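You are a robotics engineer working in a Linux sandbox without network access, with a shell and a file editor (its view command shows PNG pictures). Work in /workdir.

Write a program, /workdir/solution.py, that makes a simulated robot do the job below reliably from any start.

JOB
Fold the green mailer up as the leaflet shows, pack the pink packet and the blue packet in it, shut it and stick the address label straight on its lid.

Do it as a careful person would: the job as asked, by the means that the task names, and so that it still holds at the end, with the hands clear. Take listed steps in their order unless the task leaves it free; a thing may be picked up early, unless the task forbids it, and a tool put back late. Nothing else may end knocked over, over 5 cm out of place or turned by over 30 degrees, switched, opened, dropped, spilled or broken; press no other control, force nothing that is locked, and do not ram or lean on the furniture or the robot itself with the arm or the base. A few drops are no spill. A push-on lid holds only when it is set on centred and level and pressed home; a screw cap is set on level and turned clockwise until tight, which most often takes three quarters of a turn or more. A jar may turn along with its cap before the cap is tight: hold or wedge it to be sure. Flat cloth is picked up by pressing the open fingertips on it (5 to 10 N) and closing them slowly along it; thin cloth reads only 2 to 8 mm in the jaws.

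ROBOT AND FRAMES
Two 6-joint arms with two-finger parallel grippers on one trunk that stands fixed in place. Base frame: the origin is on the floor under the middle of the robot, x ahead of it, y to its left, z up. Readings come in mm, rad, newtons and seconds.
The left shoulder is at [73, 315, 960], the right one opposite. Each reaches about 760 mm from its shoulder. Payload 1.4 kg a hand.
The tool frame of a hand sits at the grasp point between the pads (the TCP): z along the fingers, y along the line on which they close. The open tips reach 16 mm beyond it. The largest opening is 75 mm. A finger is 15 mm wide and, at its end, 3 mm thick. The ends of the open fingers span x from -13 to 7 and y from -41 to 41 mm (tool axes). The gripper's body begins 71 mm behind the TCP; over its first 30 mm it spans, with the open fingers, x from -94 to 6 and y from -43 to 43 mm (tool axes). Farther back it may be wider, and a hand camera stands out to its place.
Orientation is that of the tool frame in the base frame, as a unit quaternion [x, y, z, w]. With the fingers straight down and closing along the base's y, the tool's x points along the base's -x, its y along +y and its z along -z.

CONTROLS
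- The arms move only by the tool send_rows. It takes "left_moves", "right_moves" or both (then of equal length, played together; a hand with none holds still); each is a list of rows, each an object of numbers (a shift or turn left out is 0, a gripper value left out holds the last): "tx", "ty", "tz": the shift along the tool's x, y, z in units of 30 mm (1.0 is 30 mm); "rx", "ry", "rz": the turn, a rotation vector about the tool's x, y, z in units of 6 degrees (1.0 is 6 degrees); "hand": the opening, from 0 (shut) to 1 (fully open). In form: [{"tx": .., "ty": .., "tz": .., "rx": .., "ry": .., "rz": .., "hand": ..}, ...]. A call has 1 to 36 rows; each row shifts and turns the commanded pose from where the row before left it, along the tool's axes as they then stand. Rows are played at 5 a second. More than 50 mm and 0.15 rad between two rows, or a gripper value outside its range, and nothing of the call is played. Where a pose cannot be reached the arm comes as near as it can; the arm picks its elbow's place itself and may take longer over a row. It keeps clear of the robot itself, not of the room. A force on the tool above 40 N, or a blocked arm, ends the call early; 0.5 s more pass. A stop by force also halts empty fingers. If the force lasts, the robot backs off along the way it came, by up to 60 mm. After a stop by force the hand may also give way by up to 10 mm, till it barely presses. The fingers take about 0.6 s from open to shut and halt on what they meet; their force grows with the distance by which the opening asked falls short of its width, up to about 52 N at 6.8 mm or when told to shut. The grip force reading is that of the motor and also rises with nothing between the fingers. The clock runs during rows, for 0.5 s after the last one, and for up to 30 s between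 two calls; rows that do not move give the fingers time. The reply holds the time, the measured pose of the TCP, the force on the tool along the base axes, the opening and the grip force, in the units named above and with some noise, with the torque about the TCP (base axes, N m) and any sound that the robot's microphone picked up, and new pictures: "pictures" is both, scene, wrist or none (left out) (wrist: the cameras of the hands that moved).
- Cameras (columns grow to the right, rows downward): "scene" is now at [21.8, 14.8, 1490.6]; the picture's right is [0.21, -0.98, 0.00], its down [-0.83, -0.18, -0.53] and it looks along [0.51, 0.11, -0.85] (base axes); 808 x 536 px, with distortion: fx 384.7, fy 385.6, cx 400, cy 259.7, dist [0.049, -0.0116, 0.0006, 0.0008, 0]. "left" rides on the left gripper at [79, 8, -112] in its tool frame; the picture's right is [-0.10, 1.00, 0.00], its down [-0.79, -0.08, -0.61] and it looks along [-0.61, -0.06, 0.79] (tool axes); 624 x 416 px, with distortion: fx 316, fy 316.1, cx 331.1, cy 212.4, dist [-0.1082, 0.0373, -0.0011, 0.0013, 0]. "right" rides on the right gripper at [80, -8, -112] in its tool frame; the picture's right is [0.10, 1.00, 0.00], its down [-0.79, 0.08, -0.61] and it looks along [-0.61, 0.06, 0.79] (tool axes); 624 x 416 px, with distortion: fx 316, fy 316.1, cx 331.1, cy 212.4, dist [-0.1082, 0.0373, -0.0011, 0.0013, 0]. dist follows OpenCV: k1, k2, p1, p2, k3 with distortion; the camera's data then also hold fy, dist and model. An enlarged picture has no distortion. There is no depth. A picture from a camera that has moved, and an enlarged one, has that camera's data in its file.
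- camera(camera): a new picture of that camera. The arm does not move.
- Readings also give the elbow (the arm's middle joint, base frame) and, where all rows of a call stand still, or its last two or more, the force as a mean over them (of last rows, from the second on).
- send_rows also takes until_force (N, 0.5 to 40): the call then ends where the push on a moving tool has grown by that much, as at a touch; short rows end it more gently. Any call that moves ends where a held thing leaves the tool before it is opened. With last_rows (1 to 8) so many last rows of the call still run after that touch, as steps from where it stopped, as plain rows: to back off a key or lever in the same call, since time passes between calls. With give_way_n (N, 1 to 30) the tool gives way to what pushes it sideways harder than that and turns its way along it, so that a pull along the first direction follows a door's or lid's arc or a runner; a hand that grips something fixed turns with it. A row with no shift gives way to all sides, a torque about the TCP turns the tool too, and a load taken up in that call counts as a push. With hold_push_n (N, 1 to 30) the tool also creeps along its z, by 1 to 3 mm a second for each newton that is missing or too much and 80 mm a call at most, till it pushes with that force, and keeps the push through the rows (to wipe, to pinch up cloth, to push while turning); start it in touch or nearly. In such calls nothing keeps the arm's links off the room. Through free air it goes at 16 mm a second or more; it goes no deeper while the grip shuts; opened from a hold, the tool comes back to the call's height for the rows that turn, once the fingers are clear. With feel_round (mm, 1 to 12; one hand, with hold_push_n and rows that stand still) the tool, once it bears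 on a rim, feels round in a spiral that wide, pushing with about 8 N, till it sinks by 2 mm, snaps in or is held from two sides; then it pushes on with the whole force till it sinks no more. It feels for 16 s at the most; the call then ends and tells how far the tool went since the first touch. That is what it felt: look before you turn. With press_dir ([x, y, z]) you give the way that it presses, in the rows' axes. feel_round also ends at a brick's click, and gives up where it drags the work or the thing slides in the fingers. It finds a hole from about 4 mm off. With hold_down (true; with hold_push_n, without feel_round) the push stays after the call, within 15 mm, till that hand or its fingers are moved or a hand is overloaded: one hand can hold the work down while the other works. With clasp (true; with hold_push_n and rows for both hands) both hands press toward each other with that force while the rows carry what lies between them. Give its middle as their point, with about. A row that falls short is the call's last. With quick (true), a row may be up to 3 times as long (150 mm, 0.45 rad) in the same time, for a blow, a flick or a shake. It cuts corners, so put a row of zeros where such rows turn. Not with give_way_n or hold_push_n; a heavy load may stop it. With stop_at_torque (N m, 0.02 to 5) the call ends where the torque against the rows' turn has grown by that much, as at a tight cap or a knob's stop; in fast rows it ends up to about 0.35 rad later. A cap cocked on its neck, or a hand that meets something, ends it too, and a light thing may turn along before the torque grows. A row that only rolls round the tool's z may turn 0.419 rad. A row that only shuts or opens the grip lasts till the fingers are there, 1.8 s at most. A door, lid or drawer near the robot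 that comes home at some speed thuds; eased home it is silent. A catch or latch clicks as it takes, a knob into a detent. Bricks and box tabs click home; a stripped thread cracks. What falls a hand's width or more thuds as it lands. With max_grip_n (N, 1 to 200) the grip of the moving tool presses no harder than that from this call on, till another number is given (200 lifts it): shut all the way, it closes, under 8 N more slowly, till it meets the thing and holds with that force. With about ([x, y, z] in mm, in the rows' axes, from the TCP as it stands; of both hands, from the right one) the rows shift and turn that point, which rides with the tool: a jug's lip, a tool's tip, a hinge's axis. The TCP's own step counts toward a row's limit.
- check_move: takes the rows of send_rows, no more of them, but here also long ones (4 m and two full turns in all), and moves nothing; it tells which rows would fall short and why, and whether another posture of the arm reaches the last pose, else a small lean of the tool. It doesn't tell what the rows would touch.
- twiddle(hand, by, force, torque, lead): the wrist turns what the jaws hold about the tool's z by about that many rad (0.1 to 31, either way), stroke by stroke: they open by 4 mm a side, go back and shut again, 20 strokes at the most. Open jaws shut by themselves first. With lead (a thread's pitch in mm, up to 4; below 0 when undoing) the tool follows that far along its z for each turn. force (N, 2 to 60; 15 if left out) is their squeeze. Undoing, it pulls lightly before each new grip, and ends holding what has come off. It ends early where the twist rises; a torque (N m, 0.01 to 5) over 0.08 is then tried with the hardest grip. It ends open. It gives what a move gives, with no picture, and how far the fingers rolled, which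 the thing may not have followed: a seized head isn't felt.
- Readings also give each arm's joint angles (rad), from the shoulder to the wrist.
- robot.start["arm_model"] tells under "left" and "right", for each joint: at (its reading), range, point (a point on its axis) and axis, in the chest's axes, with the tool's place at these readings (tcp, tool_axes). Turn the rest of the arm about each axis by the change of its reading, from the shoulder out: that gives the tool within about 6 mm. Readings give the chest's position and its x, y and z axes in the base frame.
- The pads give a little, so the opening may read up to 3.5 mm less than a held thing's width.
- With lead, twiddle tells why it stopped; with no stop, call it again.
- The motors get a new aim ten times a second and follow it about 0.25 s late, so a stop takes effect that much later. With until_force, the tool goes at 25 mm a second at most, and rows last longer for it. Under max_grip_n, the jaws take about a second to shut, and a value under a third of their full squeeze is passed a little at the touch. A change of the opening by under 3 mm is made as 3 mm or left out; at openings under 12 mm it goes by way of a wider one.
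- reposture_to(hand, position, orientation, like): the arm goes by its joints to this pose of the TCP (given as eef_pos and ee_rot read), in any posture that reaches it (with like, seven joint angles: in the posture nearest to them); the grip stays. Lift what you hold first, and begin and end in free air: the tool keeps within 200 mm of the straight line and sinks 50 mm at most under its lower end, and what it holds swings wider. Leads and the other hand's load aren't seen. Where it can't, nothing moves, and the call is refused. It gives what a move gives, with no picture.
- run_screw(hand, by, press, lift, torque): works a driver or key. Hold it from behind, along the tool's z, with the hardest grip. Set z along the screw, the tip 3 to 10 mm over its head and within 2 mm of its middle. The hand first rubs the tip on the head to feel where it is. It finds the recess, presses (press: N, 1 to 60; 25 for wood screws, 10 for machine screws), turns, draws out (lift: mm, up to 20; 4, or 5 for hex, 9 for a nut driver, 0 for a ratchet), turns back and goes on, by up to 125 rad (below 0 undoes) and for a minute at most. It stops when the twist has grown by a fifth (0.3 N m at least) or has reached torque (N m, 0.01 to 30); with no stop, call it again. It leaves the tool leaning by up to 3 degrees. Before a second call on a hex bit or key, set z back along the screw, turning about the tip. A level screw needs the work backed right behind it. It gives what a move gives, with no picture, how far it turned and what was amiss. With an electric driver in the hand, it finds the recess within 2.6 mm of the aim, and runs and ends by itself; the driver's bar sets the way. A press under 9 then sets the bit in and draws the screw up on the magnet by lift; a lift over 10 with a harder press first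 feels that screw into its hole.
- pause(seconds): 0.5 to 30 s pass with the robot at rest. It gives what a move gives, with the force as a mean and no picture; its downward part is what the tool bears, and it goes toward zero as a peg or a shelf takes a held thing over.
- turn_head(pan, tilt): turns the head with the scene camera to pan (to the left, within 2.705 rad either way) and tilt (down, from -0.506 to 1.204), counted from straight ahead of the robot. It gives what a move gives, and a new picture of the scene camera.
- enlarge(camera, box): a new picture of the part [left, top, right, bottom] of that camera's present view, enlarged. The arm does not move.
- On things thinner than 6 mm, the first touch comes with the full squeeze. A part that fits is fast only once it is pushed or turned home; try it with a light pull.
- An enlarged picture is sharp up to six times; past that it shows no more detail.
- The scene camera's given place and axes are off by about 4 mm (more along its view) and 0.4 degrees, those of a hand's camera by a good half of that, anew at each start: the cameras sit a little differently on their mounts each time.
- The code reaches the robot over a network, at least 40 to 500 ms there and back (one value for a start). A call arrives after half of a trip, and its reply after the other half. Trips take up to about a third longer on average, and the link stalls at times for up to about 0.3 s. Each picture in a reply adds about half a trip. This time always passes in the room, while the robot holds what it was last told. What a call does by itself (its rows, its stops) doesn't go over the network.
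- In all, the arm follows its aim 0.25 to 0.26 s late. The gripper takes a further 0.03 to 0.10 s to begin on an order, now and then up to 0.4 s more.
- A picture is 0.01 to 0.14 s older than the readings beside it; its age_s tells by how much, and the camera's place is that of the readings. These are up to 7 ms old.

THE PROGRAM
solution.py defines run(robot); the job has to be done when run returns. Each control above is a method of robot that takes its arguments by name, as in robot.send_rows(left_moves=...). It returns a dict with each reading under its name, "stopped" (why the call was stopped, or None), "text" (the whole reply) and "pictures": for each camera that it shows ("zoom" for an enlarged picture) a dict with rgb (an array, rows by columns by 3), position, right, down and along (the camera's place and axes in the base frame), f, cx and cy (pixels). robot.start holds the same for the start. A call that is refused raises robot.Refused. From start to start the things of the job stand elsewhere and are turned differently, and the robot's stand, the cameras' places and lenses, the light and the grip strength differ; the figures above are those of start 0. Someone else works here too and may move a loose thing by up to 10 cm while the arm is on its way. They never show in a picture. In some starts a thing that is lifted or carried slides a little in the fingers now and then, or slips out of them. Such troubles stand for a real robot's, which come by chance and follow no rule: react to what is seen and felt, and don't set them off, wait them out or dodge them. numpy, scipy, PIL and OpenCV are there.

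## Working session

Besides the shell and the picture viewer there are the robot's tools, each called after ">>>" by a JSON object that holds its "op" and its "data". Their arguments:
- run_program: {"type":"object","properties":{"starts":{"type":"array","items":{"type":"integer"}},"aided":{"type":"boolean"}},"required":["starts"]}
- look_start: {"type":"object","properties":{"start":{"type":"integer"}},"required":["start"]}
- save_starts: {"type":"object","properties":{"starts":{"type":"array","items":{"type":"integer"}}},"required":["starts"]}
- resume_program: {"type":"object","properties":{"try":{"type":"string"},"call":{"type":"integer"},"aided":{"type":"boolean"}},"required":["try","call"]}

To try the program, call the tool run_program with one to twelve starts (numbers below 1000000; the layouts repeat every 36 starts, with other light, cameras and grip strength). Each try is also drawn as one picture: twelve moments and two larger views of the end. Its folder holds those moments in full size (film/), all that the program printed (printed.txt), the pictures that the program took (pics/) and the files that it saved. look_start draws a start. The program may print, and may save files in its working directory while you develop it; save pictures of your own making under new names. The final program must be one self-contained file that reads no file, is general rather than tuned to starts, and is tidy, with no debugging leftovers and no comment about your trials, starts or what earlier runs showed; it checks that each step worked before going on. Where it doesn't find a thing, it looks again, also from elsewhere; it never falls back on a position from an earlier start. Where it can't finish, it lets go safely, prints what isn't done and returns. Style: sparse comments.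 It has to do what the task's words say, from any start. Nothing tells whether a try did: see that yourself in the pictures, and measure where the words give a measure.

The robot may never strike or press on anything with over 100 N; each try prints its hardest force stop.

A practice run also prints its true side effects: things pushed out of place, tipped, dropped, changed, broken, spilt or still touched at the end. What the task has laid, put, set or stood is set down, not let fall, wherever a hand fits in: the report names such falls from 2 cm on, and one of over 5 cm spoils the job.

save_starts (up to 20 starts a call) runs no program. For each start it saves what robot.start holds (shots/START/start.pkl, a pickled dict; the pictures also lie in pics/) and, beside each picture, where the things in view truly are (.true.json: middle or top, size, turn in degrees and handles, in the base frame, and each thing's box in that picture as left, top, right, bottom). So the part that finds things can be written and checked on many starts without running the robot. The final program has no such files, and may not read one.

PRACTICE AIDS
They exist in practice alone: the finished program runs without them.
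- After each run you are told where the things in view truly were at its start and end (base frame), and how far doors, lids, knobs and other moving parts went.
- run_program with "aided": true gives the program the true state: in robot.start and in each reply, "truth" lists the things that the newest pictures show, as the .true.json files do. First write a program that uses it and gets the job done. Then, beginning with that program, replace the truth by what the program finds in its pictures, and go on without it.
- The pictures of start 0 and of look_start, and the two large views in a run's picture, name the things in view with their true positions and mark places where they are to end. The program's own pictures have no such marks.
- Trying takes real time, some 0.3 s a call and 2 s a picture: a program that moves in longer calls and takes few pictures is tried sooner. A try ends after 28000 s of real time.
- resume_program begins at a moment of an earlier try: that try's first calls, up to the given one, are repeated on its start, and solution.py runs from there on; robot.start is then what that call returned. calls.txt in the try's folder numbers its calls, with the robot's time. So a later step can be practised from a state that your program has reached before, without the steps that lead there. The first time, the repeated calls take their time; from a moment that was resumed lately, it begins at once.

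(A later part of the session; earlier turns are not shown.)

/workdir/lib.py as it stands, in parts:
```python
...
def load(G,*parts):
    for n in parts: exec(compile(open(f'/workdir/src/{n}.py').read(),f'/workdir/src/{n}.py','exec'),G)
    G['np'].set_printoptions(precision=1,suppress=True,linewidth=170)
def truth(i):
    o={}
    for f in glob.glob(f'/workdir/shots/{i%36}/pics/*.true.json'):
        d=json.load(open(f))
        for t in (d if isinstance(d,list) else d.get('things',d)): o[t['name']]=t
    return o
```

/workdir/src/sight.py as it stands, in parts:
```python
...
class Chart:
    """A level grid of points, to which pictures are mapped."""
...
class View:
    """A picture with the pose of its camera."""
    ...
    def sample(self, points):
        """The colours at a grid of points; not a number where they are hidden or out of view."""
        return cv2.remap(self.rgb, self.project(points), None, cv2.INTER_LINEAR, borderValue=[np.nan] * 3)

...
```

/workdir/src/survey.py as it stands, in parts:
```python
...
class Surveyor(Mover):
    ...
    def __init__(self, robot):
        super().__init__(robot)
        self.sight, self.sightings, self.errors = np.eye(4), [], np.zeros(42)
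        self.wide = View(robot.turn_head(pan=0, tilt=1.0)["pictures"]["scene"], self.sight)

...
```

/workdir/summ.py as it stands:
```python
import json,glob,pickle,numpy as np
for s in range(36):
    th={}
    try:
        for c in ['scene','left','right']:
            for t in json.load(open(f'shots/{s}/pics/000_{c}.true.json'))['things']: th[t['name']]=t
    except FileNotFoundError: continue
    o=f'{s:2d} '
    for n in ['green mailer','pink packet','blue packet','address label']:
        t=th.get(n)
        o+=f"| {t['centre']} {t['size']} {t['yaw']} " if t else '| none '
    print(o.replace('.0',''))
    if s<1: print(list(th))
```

```bash
cd /workdir && cat src/ex.py build.py lib.py dry.py scan.py rep.sh last.sh mont.py
```

```text
def make(robot):
    b=Body(robot); preset(b); b.angles={}; return b
def both(b,TL,TR,n): b.play({a:[a.solve(blend(a.goal,T,(i+1)/n)) for i in range(n)] for a,T in zip(b.arms,(TL,TR))})
def along(heading,pitch):
    """fingers' direction and camera side for a hand pitched toward heading (mailer frame, 0=+u)"""
    return [cos(heading)*sin(pitch),sin(heading)*sin(pitch),-cos(pitch)],[-cos(heading),-sin(heading),0]
def drag(b):
    L,R=b.arms
    HL=aimed([-70,30,3],[sin(35),0,-cos(35)],[0,-1,0]); HR=aimed([70,30,3],[-sin(35),0,-cos(35)],[0,-1,0])
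    b.B=B=frame(rot_z(-math.pi/2),[390,-8.6,740])
    b.swing({L:L.solve(shifted(B@HL,[0,0,60])),R:R.solve(shifted(B@HR,[0,0,60]))},{L:0,R:0})
    both(b,shifted(B@HL,[0,0,-12]),shifted(B@HR,[0,0,-12]),8)
    B2=shifted(B,[50,0,0])
    both(b,shifted(B2@HL,[0,0,-12]),shifted(B2@HR,[0,0,-12]),8)
    both(b,shifted(B2@HL,[0,0,80]),shifted(B2@HR,[0,0,80]),8)
    b.B=shifted(B,[25,0,0]); b.B=true_blank(b)
def pin(b,a,H,force,grip=0):
    b.swing({a:a.solve(shifted(H,[0,0,45]))},{a:grip}); b.move(a,shifted(H,[0,0,4])); b.settle(a)
    b.push(a,[H],[0,0,-force]); show(b,'pin',a)
def unpin(b,a,up=60):
    b.push(a,[],[0,0,0],rows=3); b.move(a,shifted(a.goal,[0,0,up]))
def watcher(b,a,eye,target,up=(0,0,1)):
    """put the hand camera at eye looking at target (mailer frame)"""
    C=np.array([79,8*a.side,-112.]); look=unit([-.61,-.06*a.side,.79]); down=unit([-.79,-.08*a.side,-.61]); down=unit(down-look*(down@look))
    d=unit(np.subtract(target,eye)); dn=-unit(np.array(up,float)-d*(d@up))
    Rm=np.column_stack([d,dn,np.cross(d,dn)])@np.column_stack([look,down,np.cross(look,down)]).T
    return b.B@frame(Rm,np.array(eye)-Rm@C)
def wrench(a):
    """force and torque exerted about the tip from joint trail"""
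    tau=(a.joints_for(a.sent)-a.q-LAG*a.way)*STIFFNESS
    return tau
UP=np.array([0,0,1.])
def turn(axis,deg): return rot_exp(math.radians(deg)*unit(axis))
def edge_lift(b,a,crease,out,length,cam,pitch=0,top=32,H=24,N=14):
    B=b.B; out=np.array(out,float); crease=np.array(crease,float); axis=np.cross(out,UP)
    R0=aimed([0,0,0],-UP,cam)[:3,:3]@rot_y(-math.radians(pitch)); s=np.sign(R0[:,1]@out)
    o=min(72,length+10); x=1+min(4,pitch/4)
    IN=np.array([x,-s*(o/2+1),14.5]); OUT=np.array([x,s*o/2,14.5])
    def pose(t,p,at): Rm=turn(axis,t)@R0; return B@frame(Rm,p-Rm@at)
    O=lambda d,w:pose(-6,crease+out*(length+d)+UP*w,OUT)
    E=lambda t,w=3:pose(t,crease+out*(length-4-o)+UP*w,IN)
    b.swing({a:a.solve(O(8,40))},{a:o/75}); b.move(a,O(8,5)); b.settle(a)
    b.move(a,O(7,1)); b.settle(a,tries=2); b.move(a,O(-3,1),step=2); b.settle(a,tries=2); show(b,'nudged',a)
    b.move(a,E(-2.5),turn=.02); b.push(a,[E(-2.5)],[0,0,-H],IN+[0,s*6,0]); show(b,'down',a)
    b.hold(a,3,0,max_grip_n=N); show(b,'shut',a)
    b.push(a,[E(t) for t in np.arange(1,top+.1,3)],[0,0,-H],IN); show(b,'up',a); snap(b,'up',a.name)
    b.hold(a,2,min(1,(o+4)/75)); b.push(a,[E(top-8,6)],[0,0,0],rows=3); b.play({a:[a.solve(E(10,45))]},{a:1},max_grip_n=200); snap(b,'free',a.name)
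def place(b,x,y,yaw,pts=((-125,0),(125,0)),H=7):
    B=b.B; y0=math.atan2(B[1,0],B[0,0]); y1=math.radians(yaw)
    def at(s): return frame(rot_z(y0+s*wrap(y1-y0)),B[:3,3]+s*(np.array([x,y,740])-B[:3,3]))
    tip=lambda a,s,w=3:apply(at(s),[*pts[a.side<0],w])
    def Q(a,s,w): return a.solve(aimed(tip(a,s,w),[.25,-.25*a.side,-1],[-1,0,0]))
    def go(ss,ws,fs):
        P={a:[Q(a,s,w) for s,w in zip(ss,ws)] for a in b.arms}
        b.play(P,None,{a:[a.lean(q,f*(D[a]-UP*H)) for q,f in zip(P[a],fs)] for a in b.arms})
    b.swing({a:Q(a,0,50) for a in b.arms},{a:0 for a in b.arms}); D={a:np.zeros(3) for a in b.arms}
    go([0]*5,[30,15,6,3,3],[0,0,0,.5,1])
    n=int(max(np.linalg.norm(tip(a,1)-tip(a,0)) for a in b.arms)/15)+1
    D={a:unit(tip(a,.1)-tip(a,0))*.5*H for a in b.arms}
    for s in list(np.arange(1,n+1)/n)+[1]*3:
        go([s,s],[3,3],[1,1])
        for a in b.arms:
            d=D[a]+.7*a.shortfall()*[1,1,0]; D[a]=d*min(1,1.2*H/np.linalg.norm(d))
    show(b,'dragged',*b.arms); go([1]*5,[3,3,20,45,70],[.5,0,0,0,0])
    b.B=at(1); b.B=true_blank(b)
def moment(k,a,rest=0): return k*max(0,min(a-rest,.44*a+5))
def arc(b,a,pose,angles,hinge,axis,torque,at=TIP,key=None,band=(-5,5),limit=5,tol=4):
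    B=b.B; h=apply(B,hinge); ax=B[:3,:3]@unit(axis); slip=np.zeros(2); extra=0.
    def polar(p): d=p-h; r=d-ax*(d@ax); return np.linalg.norm(r),d@ax,unit(r)
    for i,t in enumerate(angles):
        T=pose(t); rho,along_,rad=polar(apply(T,at)); tang=np.cross(ax,rad); last=i==len(angles)-1
        for k in range(6 if last else 3):
            b.stride(a,shifted(T,rad*slip[0]+ax*slip[1]),(torque(t)/(rho+slip[0])+extra)*tang,at,1 if k else 2)
            r1,a1,rad1=polar(apply(a.pose,at)); lag=-rho*math.atan2(rad1@tang,rad1@rad)
            if DRY: lag=0
            else: slip=np.clip([r1-rho,a1-along_],[band[0],-5],[band[1],5])
            extra=np.clip(extra+lag*(.8/(tang@a.give(at)@tang+1)+.04),-limit,limit)
            log('  arc%d'%t,'lag %.1f rho %.1f ax %.1f F %.1f extra %.1f'%(lag,r1,a1-along_,torque(t)/rho,extra))
            if lag<(1.5 if last else tol): break
        if key: b.angles[key]=t
        if DRY: show(b,'arc%d'%t,a)
        if lag>15: snap(b,'failed',a.name); raise Failed('arc')
"""build.py part... [@RUN:checkpoint[:stage]] [-until]"""
import sys,glob,base64,pickle
parts=[a for a in sys.argv[1:] if a[0] not in '@-']; res=[a for a in sys.argv[1:] if a[0]=='@']; until=[a[1:] for a in sys.argv[1:] if a[0]=='-']
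s='\n\n'.join(open(f'src/{n}.py').read() for n in parts)
if 'dev' in parts or 'dev2' in parts:
    r=None
    if res:
        run,ck,*st=res[0][1:].split(':'); run,_,start=run.partition('.'); d=glob.glob(f'runs/{int(run):03d}_start{start or "*"}')[0]; raw=open(f'{d}/ck_{ck}.pkl','rb').read()
        r=(ck,base64.b64encode(raw).decode(),st[0] if st else None); print('resume',d,'call',pickle.loads(raw)[0])
    s+=f'\nRESUME={r!r}\nUNTIL={until[0] if until else None!r}\n'
open('solution.py','w').write(s)
import os,sys,json,glob,pickle,time
def load(G,*parts):
    for n in parts: exec(compile(open(f'/workdir/src/{n}.py').read(),f'/workdir/src/{n}.py','exec'),G)
    G['np'].set_printoptions(precision=1,suppress=True,linewidth=170)
def truth(i):
    o={}
    for f in glob.glob(f'/workdir/shots/{i%36}/pics/*.true.json'):
        d=json.load(open(f))
        for t in (d if isinstance(d,list) else d.get('things',d)): o[t['name']]=t
    return o
"""dry.py [words]: runs solution.py on a kinematic stand-in; prints plans and tight spots; draws the planned stages whose title has one of the words."""
import sys,pickle,numpy as np,cv2,os
from scipy.spatial import ConvexHull
G={'__name__':'sol'}; exec(compile(open('/workdir/solution.py').read(),'/workdir/solution.py','exec'),G); globals().update({k:v for k,v in G.items() if k!='__name__'})
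SHOTS=[]
def draw(b,st,tag):
    polys=[]
    for n,T in folded(st.angles).items():
        o=np.array(PANELS[n][3],float); polys.append((apply(st.place@T,np.c_[o,np.full(len(o),1.5)]),(70,170,70)))
    sol=[(apply(t.pose,V),(200,140,90) if a.side>0 else (90,140,220)) for a,t in st.hands.items() for V in hand_shape(t.opening).solids]+[(V,(170,170,170)) for k,V in b.things.items() if k!='leaflet']
    for V,col in sol:
        h=ConvexHull(V)
        for s,e in zip(h.simplices,h.equations): polys.append((V[s],tuple(float(c*(.65+.35*e[:3]@[-.4,.3,.85])) for c in col)))
    ims=[]; u=unit(st.place[:3,0]*[1,1,0]); v=np.cross(UP,u)
    for right,up in((u,v),(u,UP),(v,UP)):
        near=np.cross(right,up); im=np.full((250,310,3),245,np.uint8); c=st.place[:3,3]+30*v+[0,0,110]
        for V,col in sorted(polys,key=lambda p:(p[0]@near).mean()):
            p=np.c_[155+(V-c)@right*.6,150-(V-c)@up*.6].round().astype(np.int32); cv2.fillPoly(im,[p],col)
            if len(V)>3: cv2.polylines(im,[p],True,(0,70,0),1)
        ims.append(im)
    cv2.putText(ims[0],tag,(4,16),0,.5,(0,0,0)); SHOTS.append(np.vstack(ims))
def planned(b,what,stages):
    if any(w in what for w in sys.argv[1:]):
        for st in stages: draw(b,st,what)
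ROWS=[0]
class Any(float):
    __lt__=__gt__=lambda a,b:True
def play(self,paths,grips=None,leads=None,**o):
    st=self.parted(paths,grips or{},leads or{}); n=len(next(iter(st.values()))); ROWS[0]+=n*.2+.8
    for a in paths:
        for r in self.rows(a,st[a]):
            d=30*np.linalg.norm([r['tx'],r['ty'],r['tz']]); t=np.radians(6)*np.linalg.norm([r['rx'],r['ry'],r['rz']])
            if d>49 or t>.147: print('ROW TOO LONG',d,t)
        a.q=a.aim+FLEX*a.lead/(1/STIFFNESS+FLEX); a.opening=Any()
    return True
class Fake:
    start=pickle.load(open('/workdir/shots/25/start.pkl','rb')); Refused=Exception
    def __getattr__(s,n): return lambda **k:s.start
Body.play=play; Body.settle=lambda *a,**k:None; Mover.drawn=planned
Mover.trace=Mover.look=lambda *a,**k:None; Mover.snap=lambda *a,**k:{"truth":[]}
G['log']=print; G['checkpoint']=lambda b,n:print('==',n,'%.0f s'%ROWS[0]); G['DRY']=True
os.chdir('/workdir/tmp')
try: G['run'](Fake())
finally:
    if SHOTS: cv2.imwrite('/workdir/tmp/a.png',np.hstack(SHOTS[-5:]))
"""scan.py 'code using b' 'angles dict' [xs] [ys] [yaws]: least plan margin by box pose"""
import sys
code,ang=sys.argv[1:3]; xs,ys,yaws=[eval(a) for a in (sys.argv[3:]+['(340,380,420)','(-50,0,60)','(-120,-105,-90,-75,-60,-45)'][len(sys.argv)-3:])]; sys.argv=sys.argv[:1]
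exec(open('/workdir/dry.py').read().split("try: G['run']")[0])
res=[]
def planned(b,what,make,s):
    w=worst(make,s,b.room); res.append(min([(v[0],k) for k,v in w.items()]+[(12,'')]))
Mover.planned=planned; Mover.travel=lambda b,a,t:b.play({a:[a.solve(t.pose)]})
for x in xs:
  for y in ys:
    row=[]
    for yaw in yaws:
        b=restore(Fake()); fix(b); b.home=b.place=frame(rot_z(np.radians(yaw)),[x,y,740]); b.angles.update(eval(ang)); res.clear()
        try: eval(code); ok=' '
        except Failed as e: ok='!'
        m=min(res) if res else (0,'?'); row.append('%4d%s%-8s'%(m[0],ok,''.join(w[:n] for w,n in zip(m[1].split(),(1,6))) if ' ' in m[1] else m[1]))
    print(x,'%4d'%y,*row,flush=True)
# rep.sh [regex from which traces are shown] [first pic] [n pics]: log of the last run + montage
d=$(sh last.sh); awk "/${1:-NEVER}/{f=1} f||!/^    /" $d/log.txt | cut -c1-170; python3 mont.py $(ls $d/s0*.png | tail -n +$((${2:-0}+1)) | head -${3:-12}) -c 4 -w 440
ls -dt runs/*/ | head -${1:-1} | tail -1
import sys,cv2,numpy as np,os
def mont(files,out,cols=3,w=620,gain=1.0,crop=None):
    ims=[]
    for f in files:
        im=cv2.imread(f)
        if crop: im=im[crop[1]:crop[3],crop[0]:crop[2]]
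        h=int(w*im.shape[0]/im.shape[1]) if not ims else ims[0].shape[0]
        im=cv2.resize(im,(w,h),interpolation=cv2.INTER_AREA if w<im.shape[1] else cv2.INTER_CUBIC)
        if gain!=1: im=(255*(im/255.)**(1/gain)).astype(np.uint8)
        cv2.putText(im,os.path.basename(f)[:-4],(4,14),0,.5,(0,255,255),1); ims.append(im)
    while len(ims)%cols: ims.append(ims[0]*0)
    cv2.imwrite(out,np.vstack([np.hstack(ims[i:i+cols]) for i in range(0,len(ims),cols)]))
if __name__=='__main__':
    import argparse
    p=argparse.ArgumentParser(); p.add_argument('files',nargs='+'); p.add_argument('-o',default='tmp/a.png'); p.add_argument('-c',type=int,default=3); p.add_argument('-w',type=int,default=520); p.add_argument('-g',type=float,default=1.4); p.add_argument('--crop',type=int,nargs=4)
    a=p.parse_args(); mont(a.files,a.o,a.c,a.w,a.g,a.crop)
```

```bash
cd /workdir && ls runs/074_start22 runs/074_start22/pics; cat runs/074_start22/calls.txt | cut -c1-400 | head; cat runs/074_start22/printed.txt | tail -20 | cut -c1-300; for s in 13 20; do echo $s; cat runs/074_start$s/log.txt; done; python3 summ.py | cut -c1-220
```

```text
runs/074_start22:
calls.txt
film
film.png
log.txt
pics
printed.txt
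solution.py

runs/074_start22/pics:
000_left.json
000_left.png
000_right.json
000_right.png
000_scene.json
000_scene.png
001_scene.json
001_scene.png
1 1.4 s turn_head
2 5.3 s send_rows
Traceback (most recent call last):
  File "solution.py", line 1080, in run
    b=Surveyor(robot); b.rest(); v=b.view(*AREA)
                       ~~~~~~^^
  File "solution.py", line 995, in rest
    self.travel(arm, self.resting(arm))
    ~~~~~~~~~~~^^^^^^^^^^^^^^^^^^^^^^^^
  File "solution.py", line 897, in travel
    raise Failed(f"the {arm.name} arm was stopped on its way")
<run_path>.Failed: the left arm was stopped on its way
13
sight t 7.7 236 20 3.2 0.6
sight t 13.0 127 2 17.3 5.1
sight t 16.2 133 15 18.8 4.9
sight t 19.8 147 1 18.5 4.4
sight t 24.6 197 2 20.6 4.1
sight t 28.0 153 9 21.3 4.9
sight t 31.5 180 26 16.9 4.3
sight t 38.5 113 19 18.5 4.9
sight t 41.6 113 85 28.3 8.7
sight t 46.3 84 1 20.4 5.4
sight t 50.2 96 15 23.9 4.8
sight t 61.2 144 51 8.3 0.8
sight t 64.5 125 19 8.3 0.2
sight t 68.6 182 2 7.3 0.8
sight t 71.6 136 23 6.0 0.7
sight t 75.9 160 1 9.7 0.7
sight t 85.9 143 7 11.4 0.3
sight t 90.2 150 21 10.4 0.6
sight t 93.5 198 5 12.0 0.6
sight t 97.4 176 19 11.0 0.7
sight t 103.0 104 3 12.7 0.5
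20
sight t 7.6 269 12 1.7 0.4
sight t 13.3 90 5 1.7 1.5
sight t 18.1 114 0 12.0 3.2
sight t 21.8 99 0 14.8 3.6
sight t 28.6 82 1 12.2 2.7
sight t 32.4 158 0 14.5 3.6
sight t 36.2 91 4 8.3 2.2
sight t 46.6 148 0 14.8 4.2
sight t 50.1 43 12 12.6 3.0
sight t 53.7 146 15 7.6 2.9
sight t 57.3 120 14 9.1 3.0
sight t 66.8 186 6 10.3 1.1
sight t 69.9 136 23 8.0 1.6
sight t 81.3 104 1 8.8 1.4
sight t 85.5 135 1 7.5 1.1
sight t 90.3 199 2 10.8 0.9
sight t 102.2 183 29 5.9 1.4
sight t 105.4 119 11 4.9 1.2
sight t 109.1 156 0 6.7 1.5
sight t 112.5 161 0 5.5 1.6
sight t 117.3 173 0 5.0 1.7
 0 | [430, 100, 742] [176, 118, 3] -122 | [414, 411, 749] [82, 50, 18] 113 | [561, 435, 749] [82, 50, 18] -86 | [653, -192, 815] [100, 92, 0] -121 
['green mailer', 'pink packet', 'green mailer inside', 'blue packet', 'address label', 'green mailer right inner wall', 'green mailer right wall top', 'green mailer right front ear', 'green mailer right outer wall', 'gre
 1 | [377, -92, 741] [176, 118, 3] -89 | [364, 213, 749] [82, 50, 18] -16 | [454, 333, 749] [82, 50, 18] 12 | [414, -404, 815] [100, 92, 0] -73 
 2 | [411, -113, 741] [176, 118, 3] -120 | [587, 105, 749] [82, 50, 18] 84 | [511, 258, 749] [82, 50, 18] 47 | [604, -450, 815] [100, 92, 0] -104 
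 3 | [419, -120, 742] [176, 118, 3] -89 | [240, 92, 749] [82, 50, 18] 17 | [358, 181, 749] [82, 50, 18] -41 | [419, -448, 815] [100, 92, 0] -70 
 4 | [508, -123, 742] [176, 118, 3] 8 | [577, 227, 749] [82, 50, 18] -63 | [428, 245, 749] [82, 50, 18] -33 | [441, -462, 815] [100, 92, 0] -72 
 5 | [364, -8, 742] [176, 118, 3] -2 | [286, 386, 749] [82, 50, 18] 111 | [451, 397, 749] [82, 50, 18] -107 | [395, -253, 815] [100, 92, 0] -109 
 6 | [439, 66, 742] [176, 118, 3] -87 | [293, 384, 749] [82, 50, 18] 34 | [441, 268, 752] [82, 50, 18] -117 | [540, -277, 815] [100, 92, 0] -57 
 7 | [484, -113, 742] [176, 118, 3] -120 | [351, 186, 749] [82, 50, 18] 98 | [498, 286, 749] [82, 50, 18] -90 | [427, -411, 815] [100, 92, 0] -98 
 8 | [350, -8, 741] [176, 118, 3] -91 | [356, 340, 749] [82, 50, 18] 138 | [517, 209, 749] [82, 50, 18] -39 | [591, -331, 815] [100, 92, 0] -93 
 9 | [321, -78, 741] [176, 118, 3] -73 | [318, 300, 749] [82, 50, 18] -88 | [428, 393, 749] [82, 50, 18] -37 | [453, -270, 815] [100, 92, 0] -115 
10 | [396, -167, 742] [176, 118, 3] 30 | [372, 278, 749] [82, 50, 18] -53 | [493, 213, 749] [82, 50, 18] -2 | [415, -412, 815] [100, 92, 0] -71 
11 | [291, -127, 741] [176, 118, 3] -124 | [425, 162, 749] [82, 50, 18] -113 | [298, 149, 749] [82, 50, 18] 90 | [215, -498, 815] [100, 92, 0] -83 
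12 | [393, -107, 741] [176, 118, 3] -57 | [340, 386, 749] [82, 50, 18] 166 | [467, 262, 749] [82, 50, 18] -14 | [540, -362, 815] [100, 92, 0] -64 
13 | [262, 51, 741] [176, 118, 3] -90 | [260, 275, 752] [82, 50, 18] 151 | [402, 276, 749] [82, 50, 18] -61 | [490, -376, 815] [100, 92, 0] -70 
14 | [402, -167, 741] [176, 118, 3] -131 | [444, 182, 749] [82, 50, 18] -141 | [542, 79, 749] [82, 50, 18] -20 | [424, -445, 815] [100, 92, 0] -135 
15 | [414, -119, 742] [176, 118, 3] 53 | [300, 194, 749] [82, 50, 18] 147 | [453, 172, 749] [82, 50, 18] -168 | [555, -394, 815] [100, 92, 0] -60 
16 | [422, 19, 741] [176, 118, 3] -101 | [418, 415, 749] [82, 50, 18] -9 | [523, 308, 749] [82, 50, 18] -142 | [390, -309, 815] [100, 92, 0] -78 
17 | [441, 16, 742] [176, 118, 3] 132 | [265, 335, 749] [82, 50, 18] -41 | [391, 377, 749] [82, 50, 18] 142 | [431, -332, 815] [100, 92, 0] -67 
18 | [437, 10, 742] [176, 118, 3] 1 | [276, 454, 749] [82, 50, 18] 28 | [403, 393, 749] [82, 50, 18] 63 | [455, -195, 815] [100, 92, 0] -95 
19 | [478, -121, 742] [176, 118, 3] 3 | [407, 319, 749] [82, 50, 18] -148 | [544, 274, 749] [82, 50, 18] -17 | [436, -360, 815] [100, 92, 0] -90 
20 | [292, 103, 742] [176, 118, 3] -93 | [502, 311, 749] [82, 50, 18] -19 | [245, 272, 752] [82, 50, 18] -2 | [327, -263, 815] [100, 92, 0] -113 
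21 | [555, -184, 742] [176, 118, 3] 38 | [433, 166, 749] [82, 50, 18] -124 | [454, 323, 749] [82, 50, 18] 146 | [636, -414, 815] [100, 92, 0] -119 
22 | [258, -178, 741] [176, 118, 3] -97 | [263, 212, 749] [82, 50, 18] -2 | [482, 59, 749] [82, 50, 18] 129 | [331, -516, 815] [100, 92, 0] -100 
23 | [412, -130, 741] [176, 118, 3] -128 | [411, 222, 749] [82, 50, 18] 30 | [531, 218, 749] [82, 50, 18] 109 | [544, -412, 815] [100, 92, 0] -113 
24 | [436, -132, 741] [176, 118, 3] -105 | [416, 154, 749] [82, 50, 18] 43 | [543, 253, 749] [82, 50, 18] 24 | [624, -416, 815] [100, 92, 0] -122 
25 | [390, -9, 742] [176, 118, 3] -90 | [367, 291, 749] [82, 50, 18] -114 | [596, 221, 749] [82, 50, 18] 99 | [543, -362, 815] [100, 92, 0] -86 
26 | [477, -65, 741] [176, 118, 3] -118 | [556, 313, 749] [82, 50, 18] 113 | [649, 197, 749] [82, 50, 18] -134 | [544, -396, 815] [100, 92, 0] -82 
27 | [535, -111, 742] [176, 118, 3] 85 | [475, 291, 749] [82, 50, 18] 174 | [516, 187, 749] [82, 50, 18] -34 | [389, -369, 815] [100, 92, 0] -124 
28 | [376, 46, 741] [176, 118, 3] -101 | [546, 224, 749] [82, 50, 18] 124 | [393, 351, 749] [82, 50, 18] -81 | [507, -321, 815] [100, 92, 0] -119 
29 | [466, -84, 741] [176, 118, 3] -117 | [374, 210, 749] [82, 50, 18] -122 | [562, 274, 749] [82, 50, 18] -114 | [440, -447, 815] [100, 92, 0] -71 
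30 | [384, -34, 742] [176, 118, 3] 133 | [333, 243, 749] [82, 50, 18] 161 | [494, 350, 749] [82, 50, 18] -51 | [523, -282, 815] [100, 92, 0] -130 
31 | [408, 77, 741] [176, 118, 3] -127 | [470, 357, 749] [82, 50, 18] 62 | [572, 190, 752] [82, 50, 18] -88 | [466, -357, 815] [100, 92, 0] -72 
32 | [431, -192, 742] [176, 118, 3] 30 | [280, 202, 749] [82, 50, 18] -103 | [328, 321, 749] [82, 50, 18] 37 | [401, -422, 815] [100, 92, 0] -69 
33 | [397, 99, 742] [176, 118, 3] -124 | [346, 318, 749] [82, 50, 18] 11 | [521, 385, 749] [82, 50, 18] -151 | [403, -238, 815] [100, 92, 0] -99 
34 | [450, 72, 742] [176, 118, 3] -129 | [327, 400, 749] [82, 50, 18] 59 | [487, 391, 749] [82, 50, 18] 136 | [394, -340, 815] [100, 92, 0] -71 
35 | [446, -103, 742] [176, 118, 3] -125 | [461, 283, 749] [82, 50, 18] -135 | [608, 197, 749] [82, 50, 18] -55 | [456, -352, 815] [100, 92, 0] -121 
```

```bash
cd /workdir && python3 -c "
import pickle,numpy as np
np.set_printoptions(precision=2,suppress=True,linewidth=200)
for i in range(36):
    s=pickle.load(open(f'shots/{i}/start.pkl','rb'))
    print(i,np.round(s['left_eef_pos']),np.array(s['left_joint angles']),np.round(s['right_eef_pos']),np.array(s['right_joint angles']))
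" | awk 'NR<=3|| NR==23 || NR==12 || NR==14 || NR==21'; python3 -c "
import pickle,numpy as np
L=np.array([pickle.load(open(f'/workdir/shots/{i}/start.pkl','rb'))['left_eef_pos'] for i in range(36)]);R=np.array([pickle.load(open(f'/workdir/shots/{i}/start.pkl','rb'))['right_eef_pos'] for i in range(36)])
print(L.min(0),L.max(0),R.min(0),R.max(0))
print(np.round(np.c_[L,R]).astype(int).tolist())"
```

```text
0 [202. 521. 956.] [-0.86  0.07  0.    1.85  1.22  1.58 -0.86] [268. -50. 993.] [0.78 0.32 0.   1.4  1.42 1.57 0.78]
1 [310. 123. 956.] [0.55 0.27 0.   1.61 1.26 1.58 0.54] [ 308. -127.  956.] [0.53 0.26 0.   1.63 1.25 1.57 0.53]
2 [266.  60. 957.] [0.76 0.28 0.   1.6  1.26 1.56 0.76] [ 338. -203.  977.] [0.29 0.25 0.   1.56 1.33 1.57 0.29]
11 [270.  39. 984.] [0.8  0.35 0.   1.39 1.4  1.57 0.8 ] [ 298. -258.  989.] [0.14 0.04 0.   1.74 1.35 1.56 0.14]
13 [ 288.  168. 1016.] [0.45 0.12 0.   1.55 1.46 1.56 0.45] [ 315. -108.  956.] [0.57 0.32 0.   1.55 1.27 1.56 0.56]
20 [282. 278. 990.] [ 0.09 -0.02  0.    1.81  1.35  1.58  0.09] [272.   2. 982.] [0.87 0.49 0.   1.2  1.45 1.57 0.86]
22 [272.  18. 957.] [0.84 0.42 0.   1.4  1.31 1.58 0.83] [ 320. -280. 1020.] [0.06 0.13 0.   1.53 1.48 1.56 0.07]
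[202.5  17.6 954.7] [ 353.1  521.  1023.6] [ 237.9 -489.2  955.6] [ 372.     2.  1025.7]
[[202, 521, 956, 268, -50, 993], [310, 123, 956, 308, -127, 956], [266, 60, 957, 338, -203, 977], [264, 76, 978, 318, -271, 956], [317, 100, 958, 333, -211, 957], [350, 253, 987, 272, -30, 957], [286, 169, 1024, 269, -43, 956], [322, 92, 957, 284, -174, 1026], [289, 168, 983, 266, -65, 1011], [350, 182, 956, 316, -102, 956], [324, 88, 958, 333, -209, 977], [270, 39, 984, 298, -258, 989], [309, 125, 994, 304, -132, 990], [288, 168, 1016, 315, -108, 956], [271, 37, 956, 320, -229, 988], [259, 86, 1003, 316, -234, 979], [232, 499, 989, 263, -68, 1004], [278, 186, 1023, 319, -98, 957], [303, 255, 957, 269, -49, 992], [306, 129, 957, 308, -127, 957], [282, 278, 990, 272, 2, 982], [268, 56, 957, 352, -178, 957], [272, 18, 957, 320, -280, 1020], [325, 83, 956, 318, -233, 1011], [316, 112, 982, 238, -489, 977], [299, 148, 1008, 310, -123, 958], [268, 462, 955, 352, -176, 956], [324, 84, 957, 296, -155, 989], [340, 199, 977, 268, -55, 998], [263, 71, 990, 356, -170, 956], [353, 178, 957, 319, -101, 957], [334, 211, 993, 268, -54, 956], [268, 51, 958, 372, -207, 957], [315, 302, 956, 273, -22, 957], [316, 238, 1016, 270, -43, 957], [275, 452, 1012, 299, -148, 1011]]
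```

View /workdir/runs/074_start22/film.png

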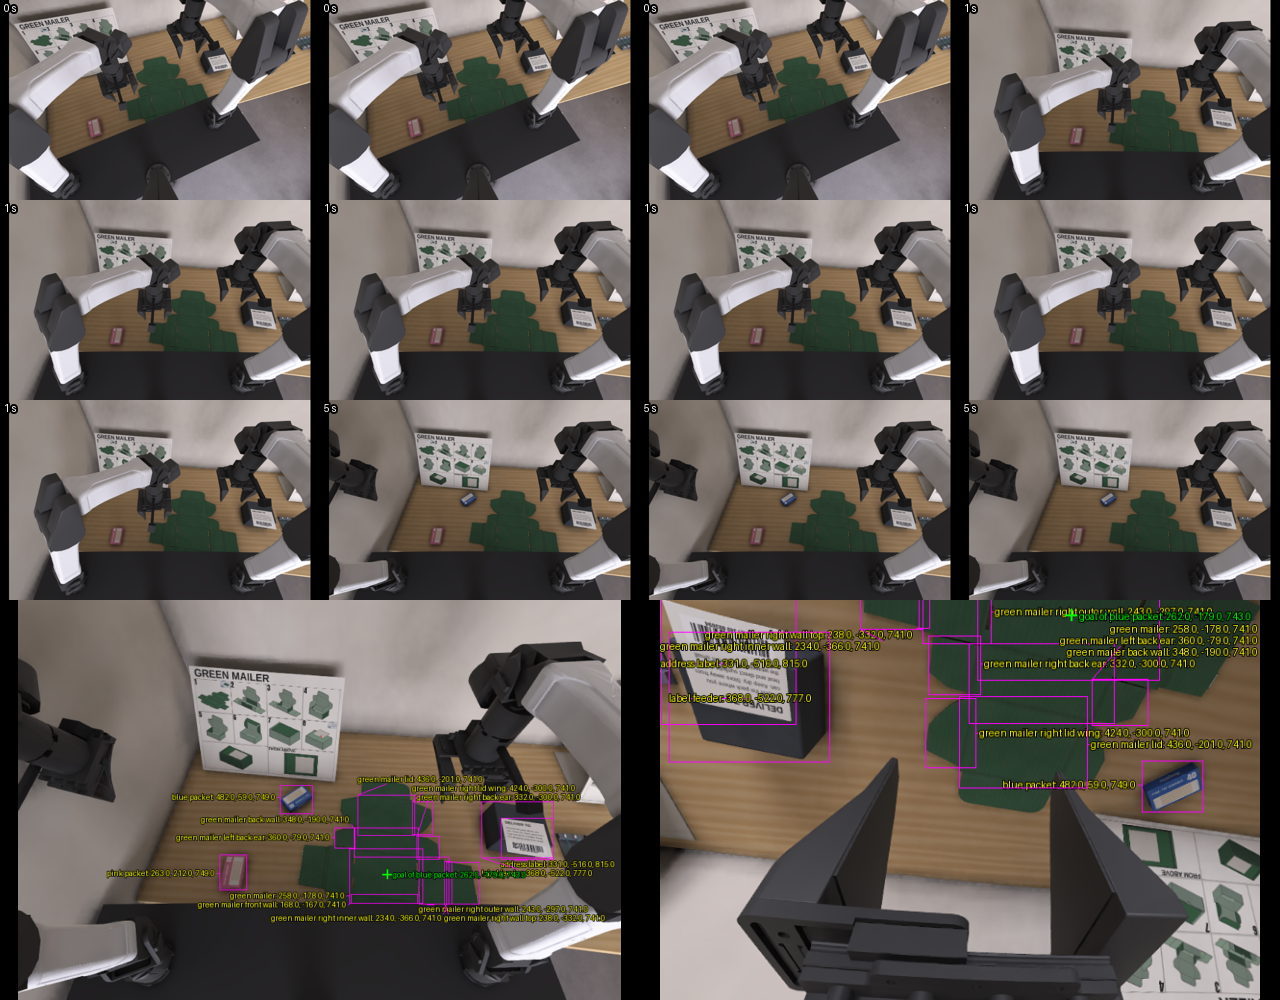

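```bash
cd /workdir && ls runs/074_start25/pics | head -20; for s in 4 5 9 10 11 13 15 20 22 25 27 31; do cp runs/074_start$s/pics/001_scene.png tmp/w$s.png; done; python3 mont.py tmp/w{4,5,9,10,11,13,15,20,22,25,27,31}.png -c 3 -w 600
```

```text
000_left.json
000_left.png
000_right.json
000_right.png
000_scene.json
000_scene.png
001_scene.json
001_scene.png
005_zoom.json
005_zoom.png
006_zoom.json
006_zoom.png
007_zoom.json
007_zoom.png
008_zoom.json
008_zoom.png
010_left.json
010_left.png
013_left.json
013_left.png
```

View /workdir/tmp/a.png

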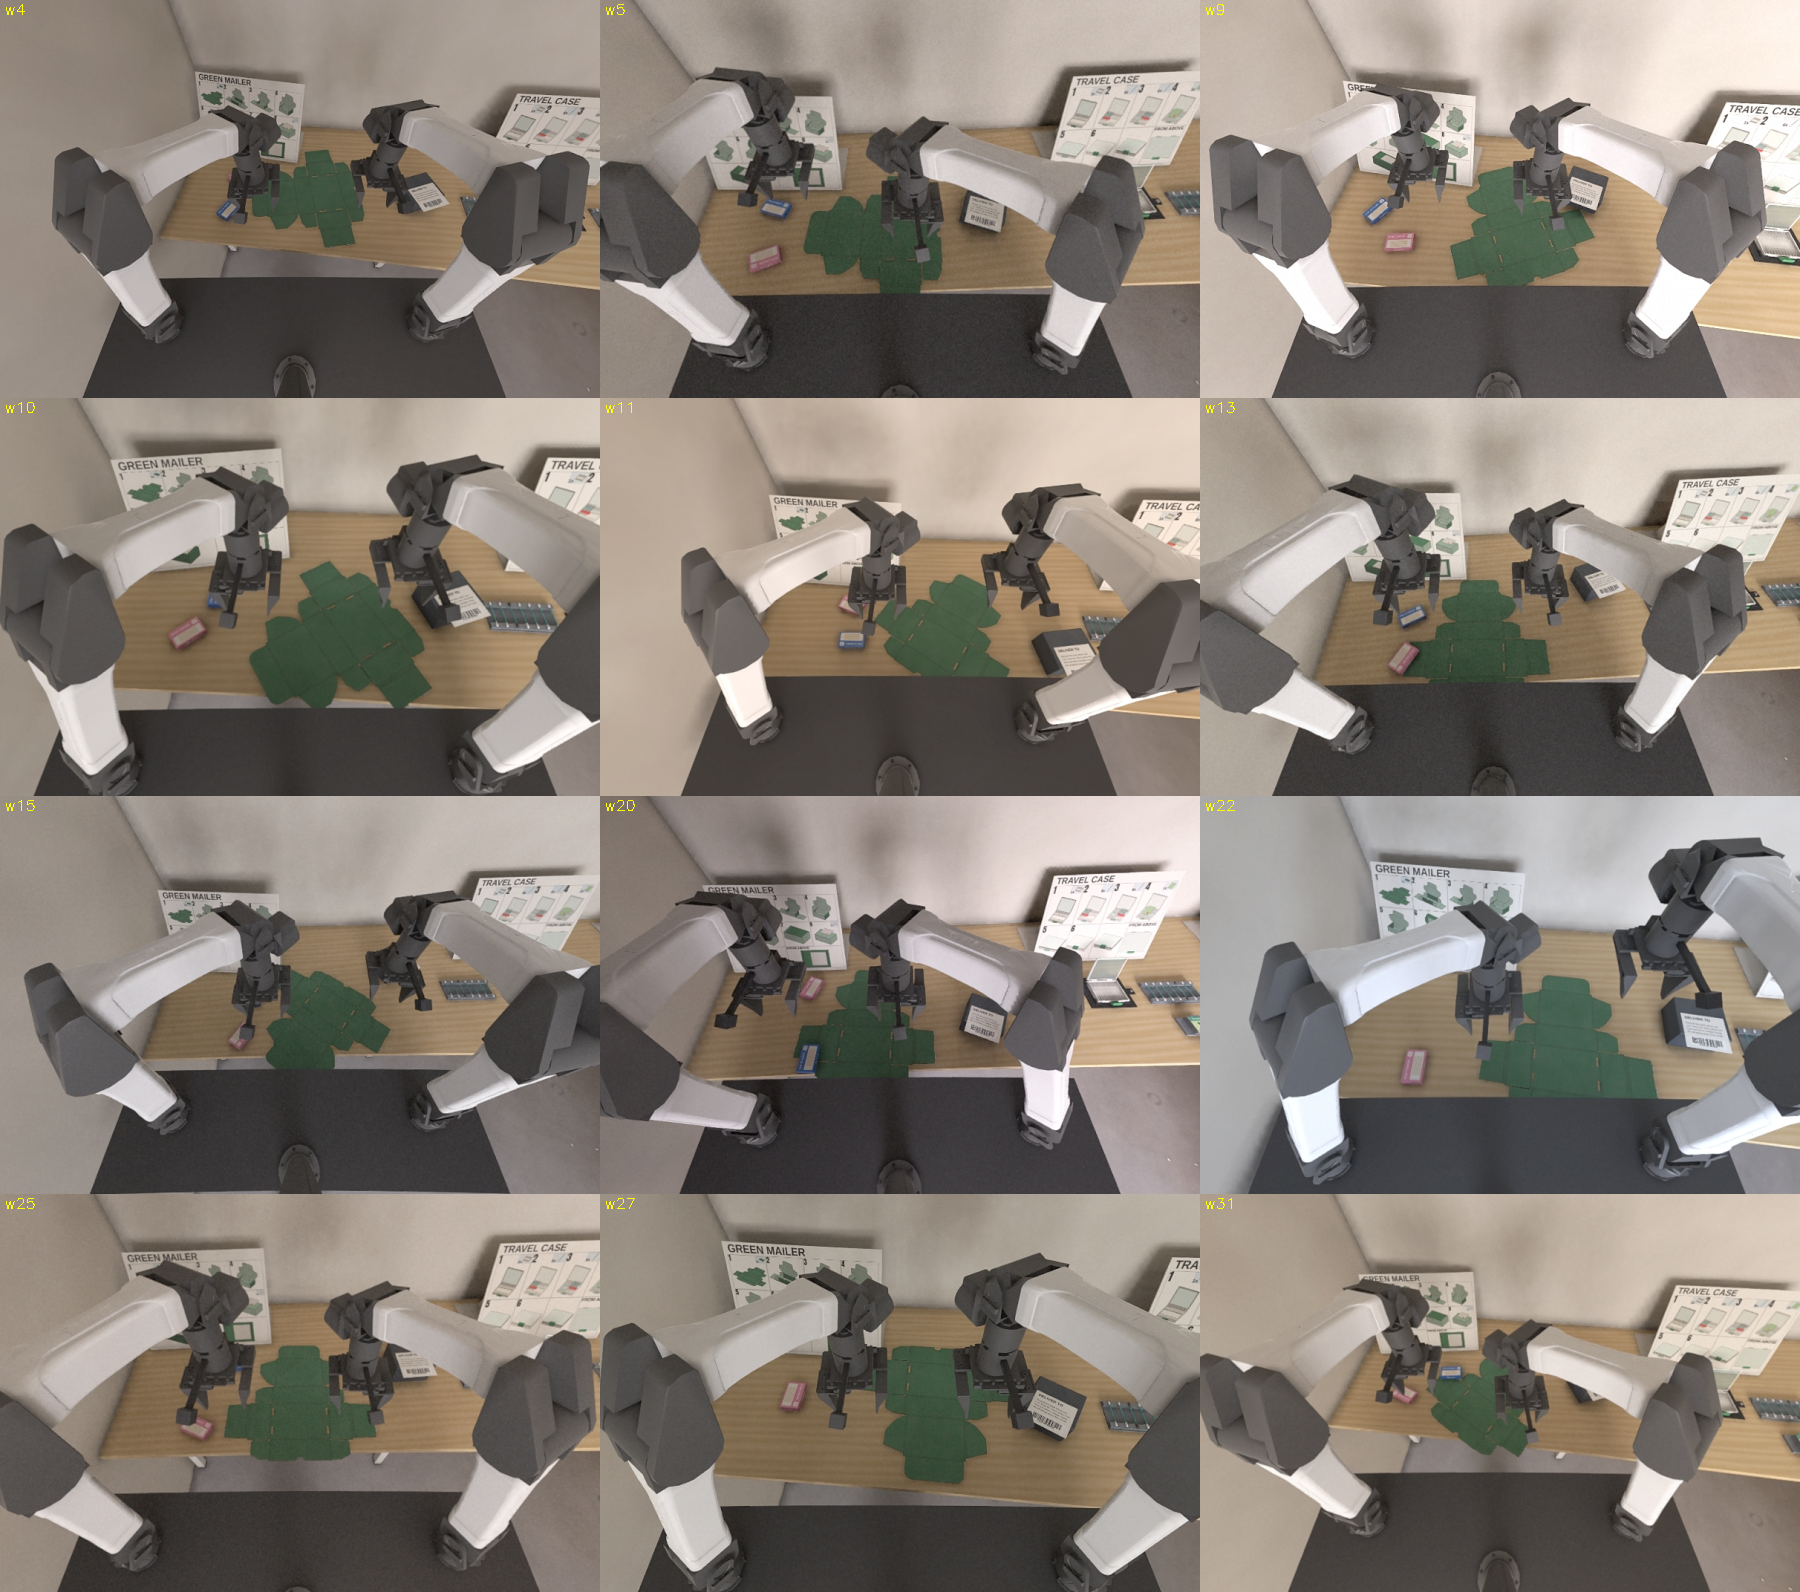

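```bash
cd /workdir && cat > tmp/t1.py <<'E'
import sys; sys.path.insert(0,'/workdir')
from lib import *
load(globals(),'core','blank','shape','plan','sight')
names=set()
for i in range(36):
    t=truth(i); names|={k for k in t if not k.startswith('green mailer ')}
print(names)
t=truth(25)
for k,v in t.items():
    if not k.startswith('green mailer '): print(k,{a:b for a,b in v.items() if a not in('name','box')})
ims=[]
for i in range(36):
    s=pickle.load(open(f'/workdir/shots/{i}/start.pkl','rb')); v=View(s['pictures']['scene'],np.eye(4))
    c=Chart((50,-800),(1000,800),6); im=np.nan_to_num(v.sample(c.points))
    im=(255*(im/255)**.7).astype(np.uint8).transpose(1,0,2)[::-1,::-1,::-1].copy()
    cv2.putText(im,str(i),(3,14),0,.5,(0,255,255)); ims.append(im)
cv2.imwrite('/workdir/tmp/a.png',np.vstack([np.hstack(ims[i:i+6]) for i in range(0,36,6)]))
E
python3 tmp/t1.py
```

```text
{'label feeder', 'address label', 'teal swab', 'green mailer', 'pink packet', 'blue packet'}
green mailer {'centre': [390.0, -9.0, 742.0], 'size': [176.0, 118.0, 3.0], 'yaw': -90.0, 'tilt': 0, 'foot_top_z': [740.0, 743.0]}
pink packet {'centre': [367.0, 291.0, 749.0], 'size': [82.0, 50.0, 18.0], 'yaw': -114.0, 'tilt': 0, 'foot_top_z': [740.0, 758.0]}
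blue packet {'centre': [596.0, 221.0, 749.0], 'size': [82.0, 50.0, 18.0], 'yaw': 99.0, 'tilt': 0, 'foot_top_z': [740.0, 758.0]}
address label {'centre': [543.0, -362.0, 815.0], 'size': [100.0, 92.0, 0.0], 'yaw': -86.0, 'tilt': 0, 'foot_top_z': [814.0, 816.0]}
```

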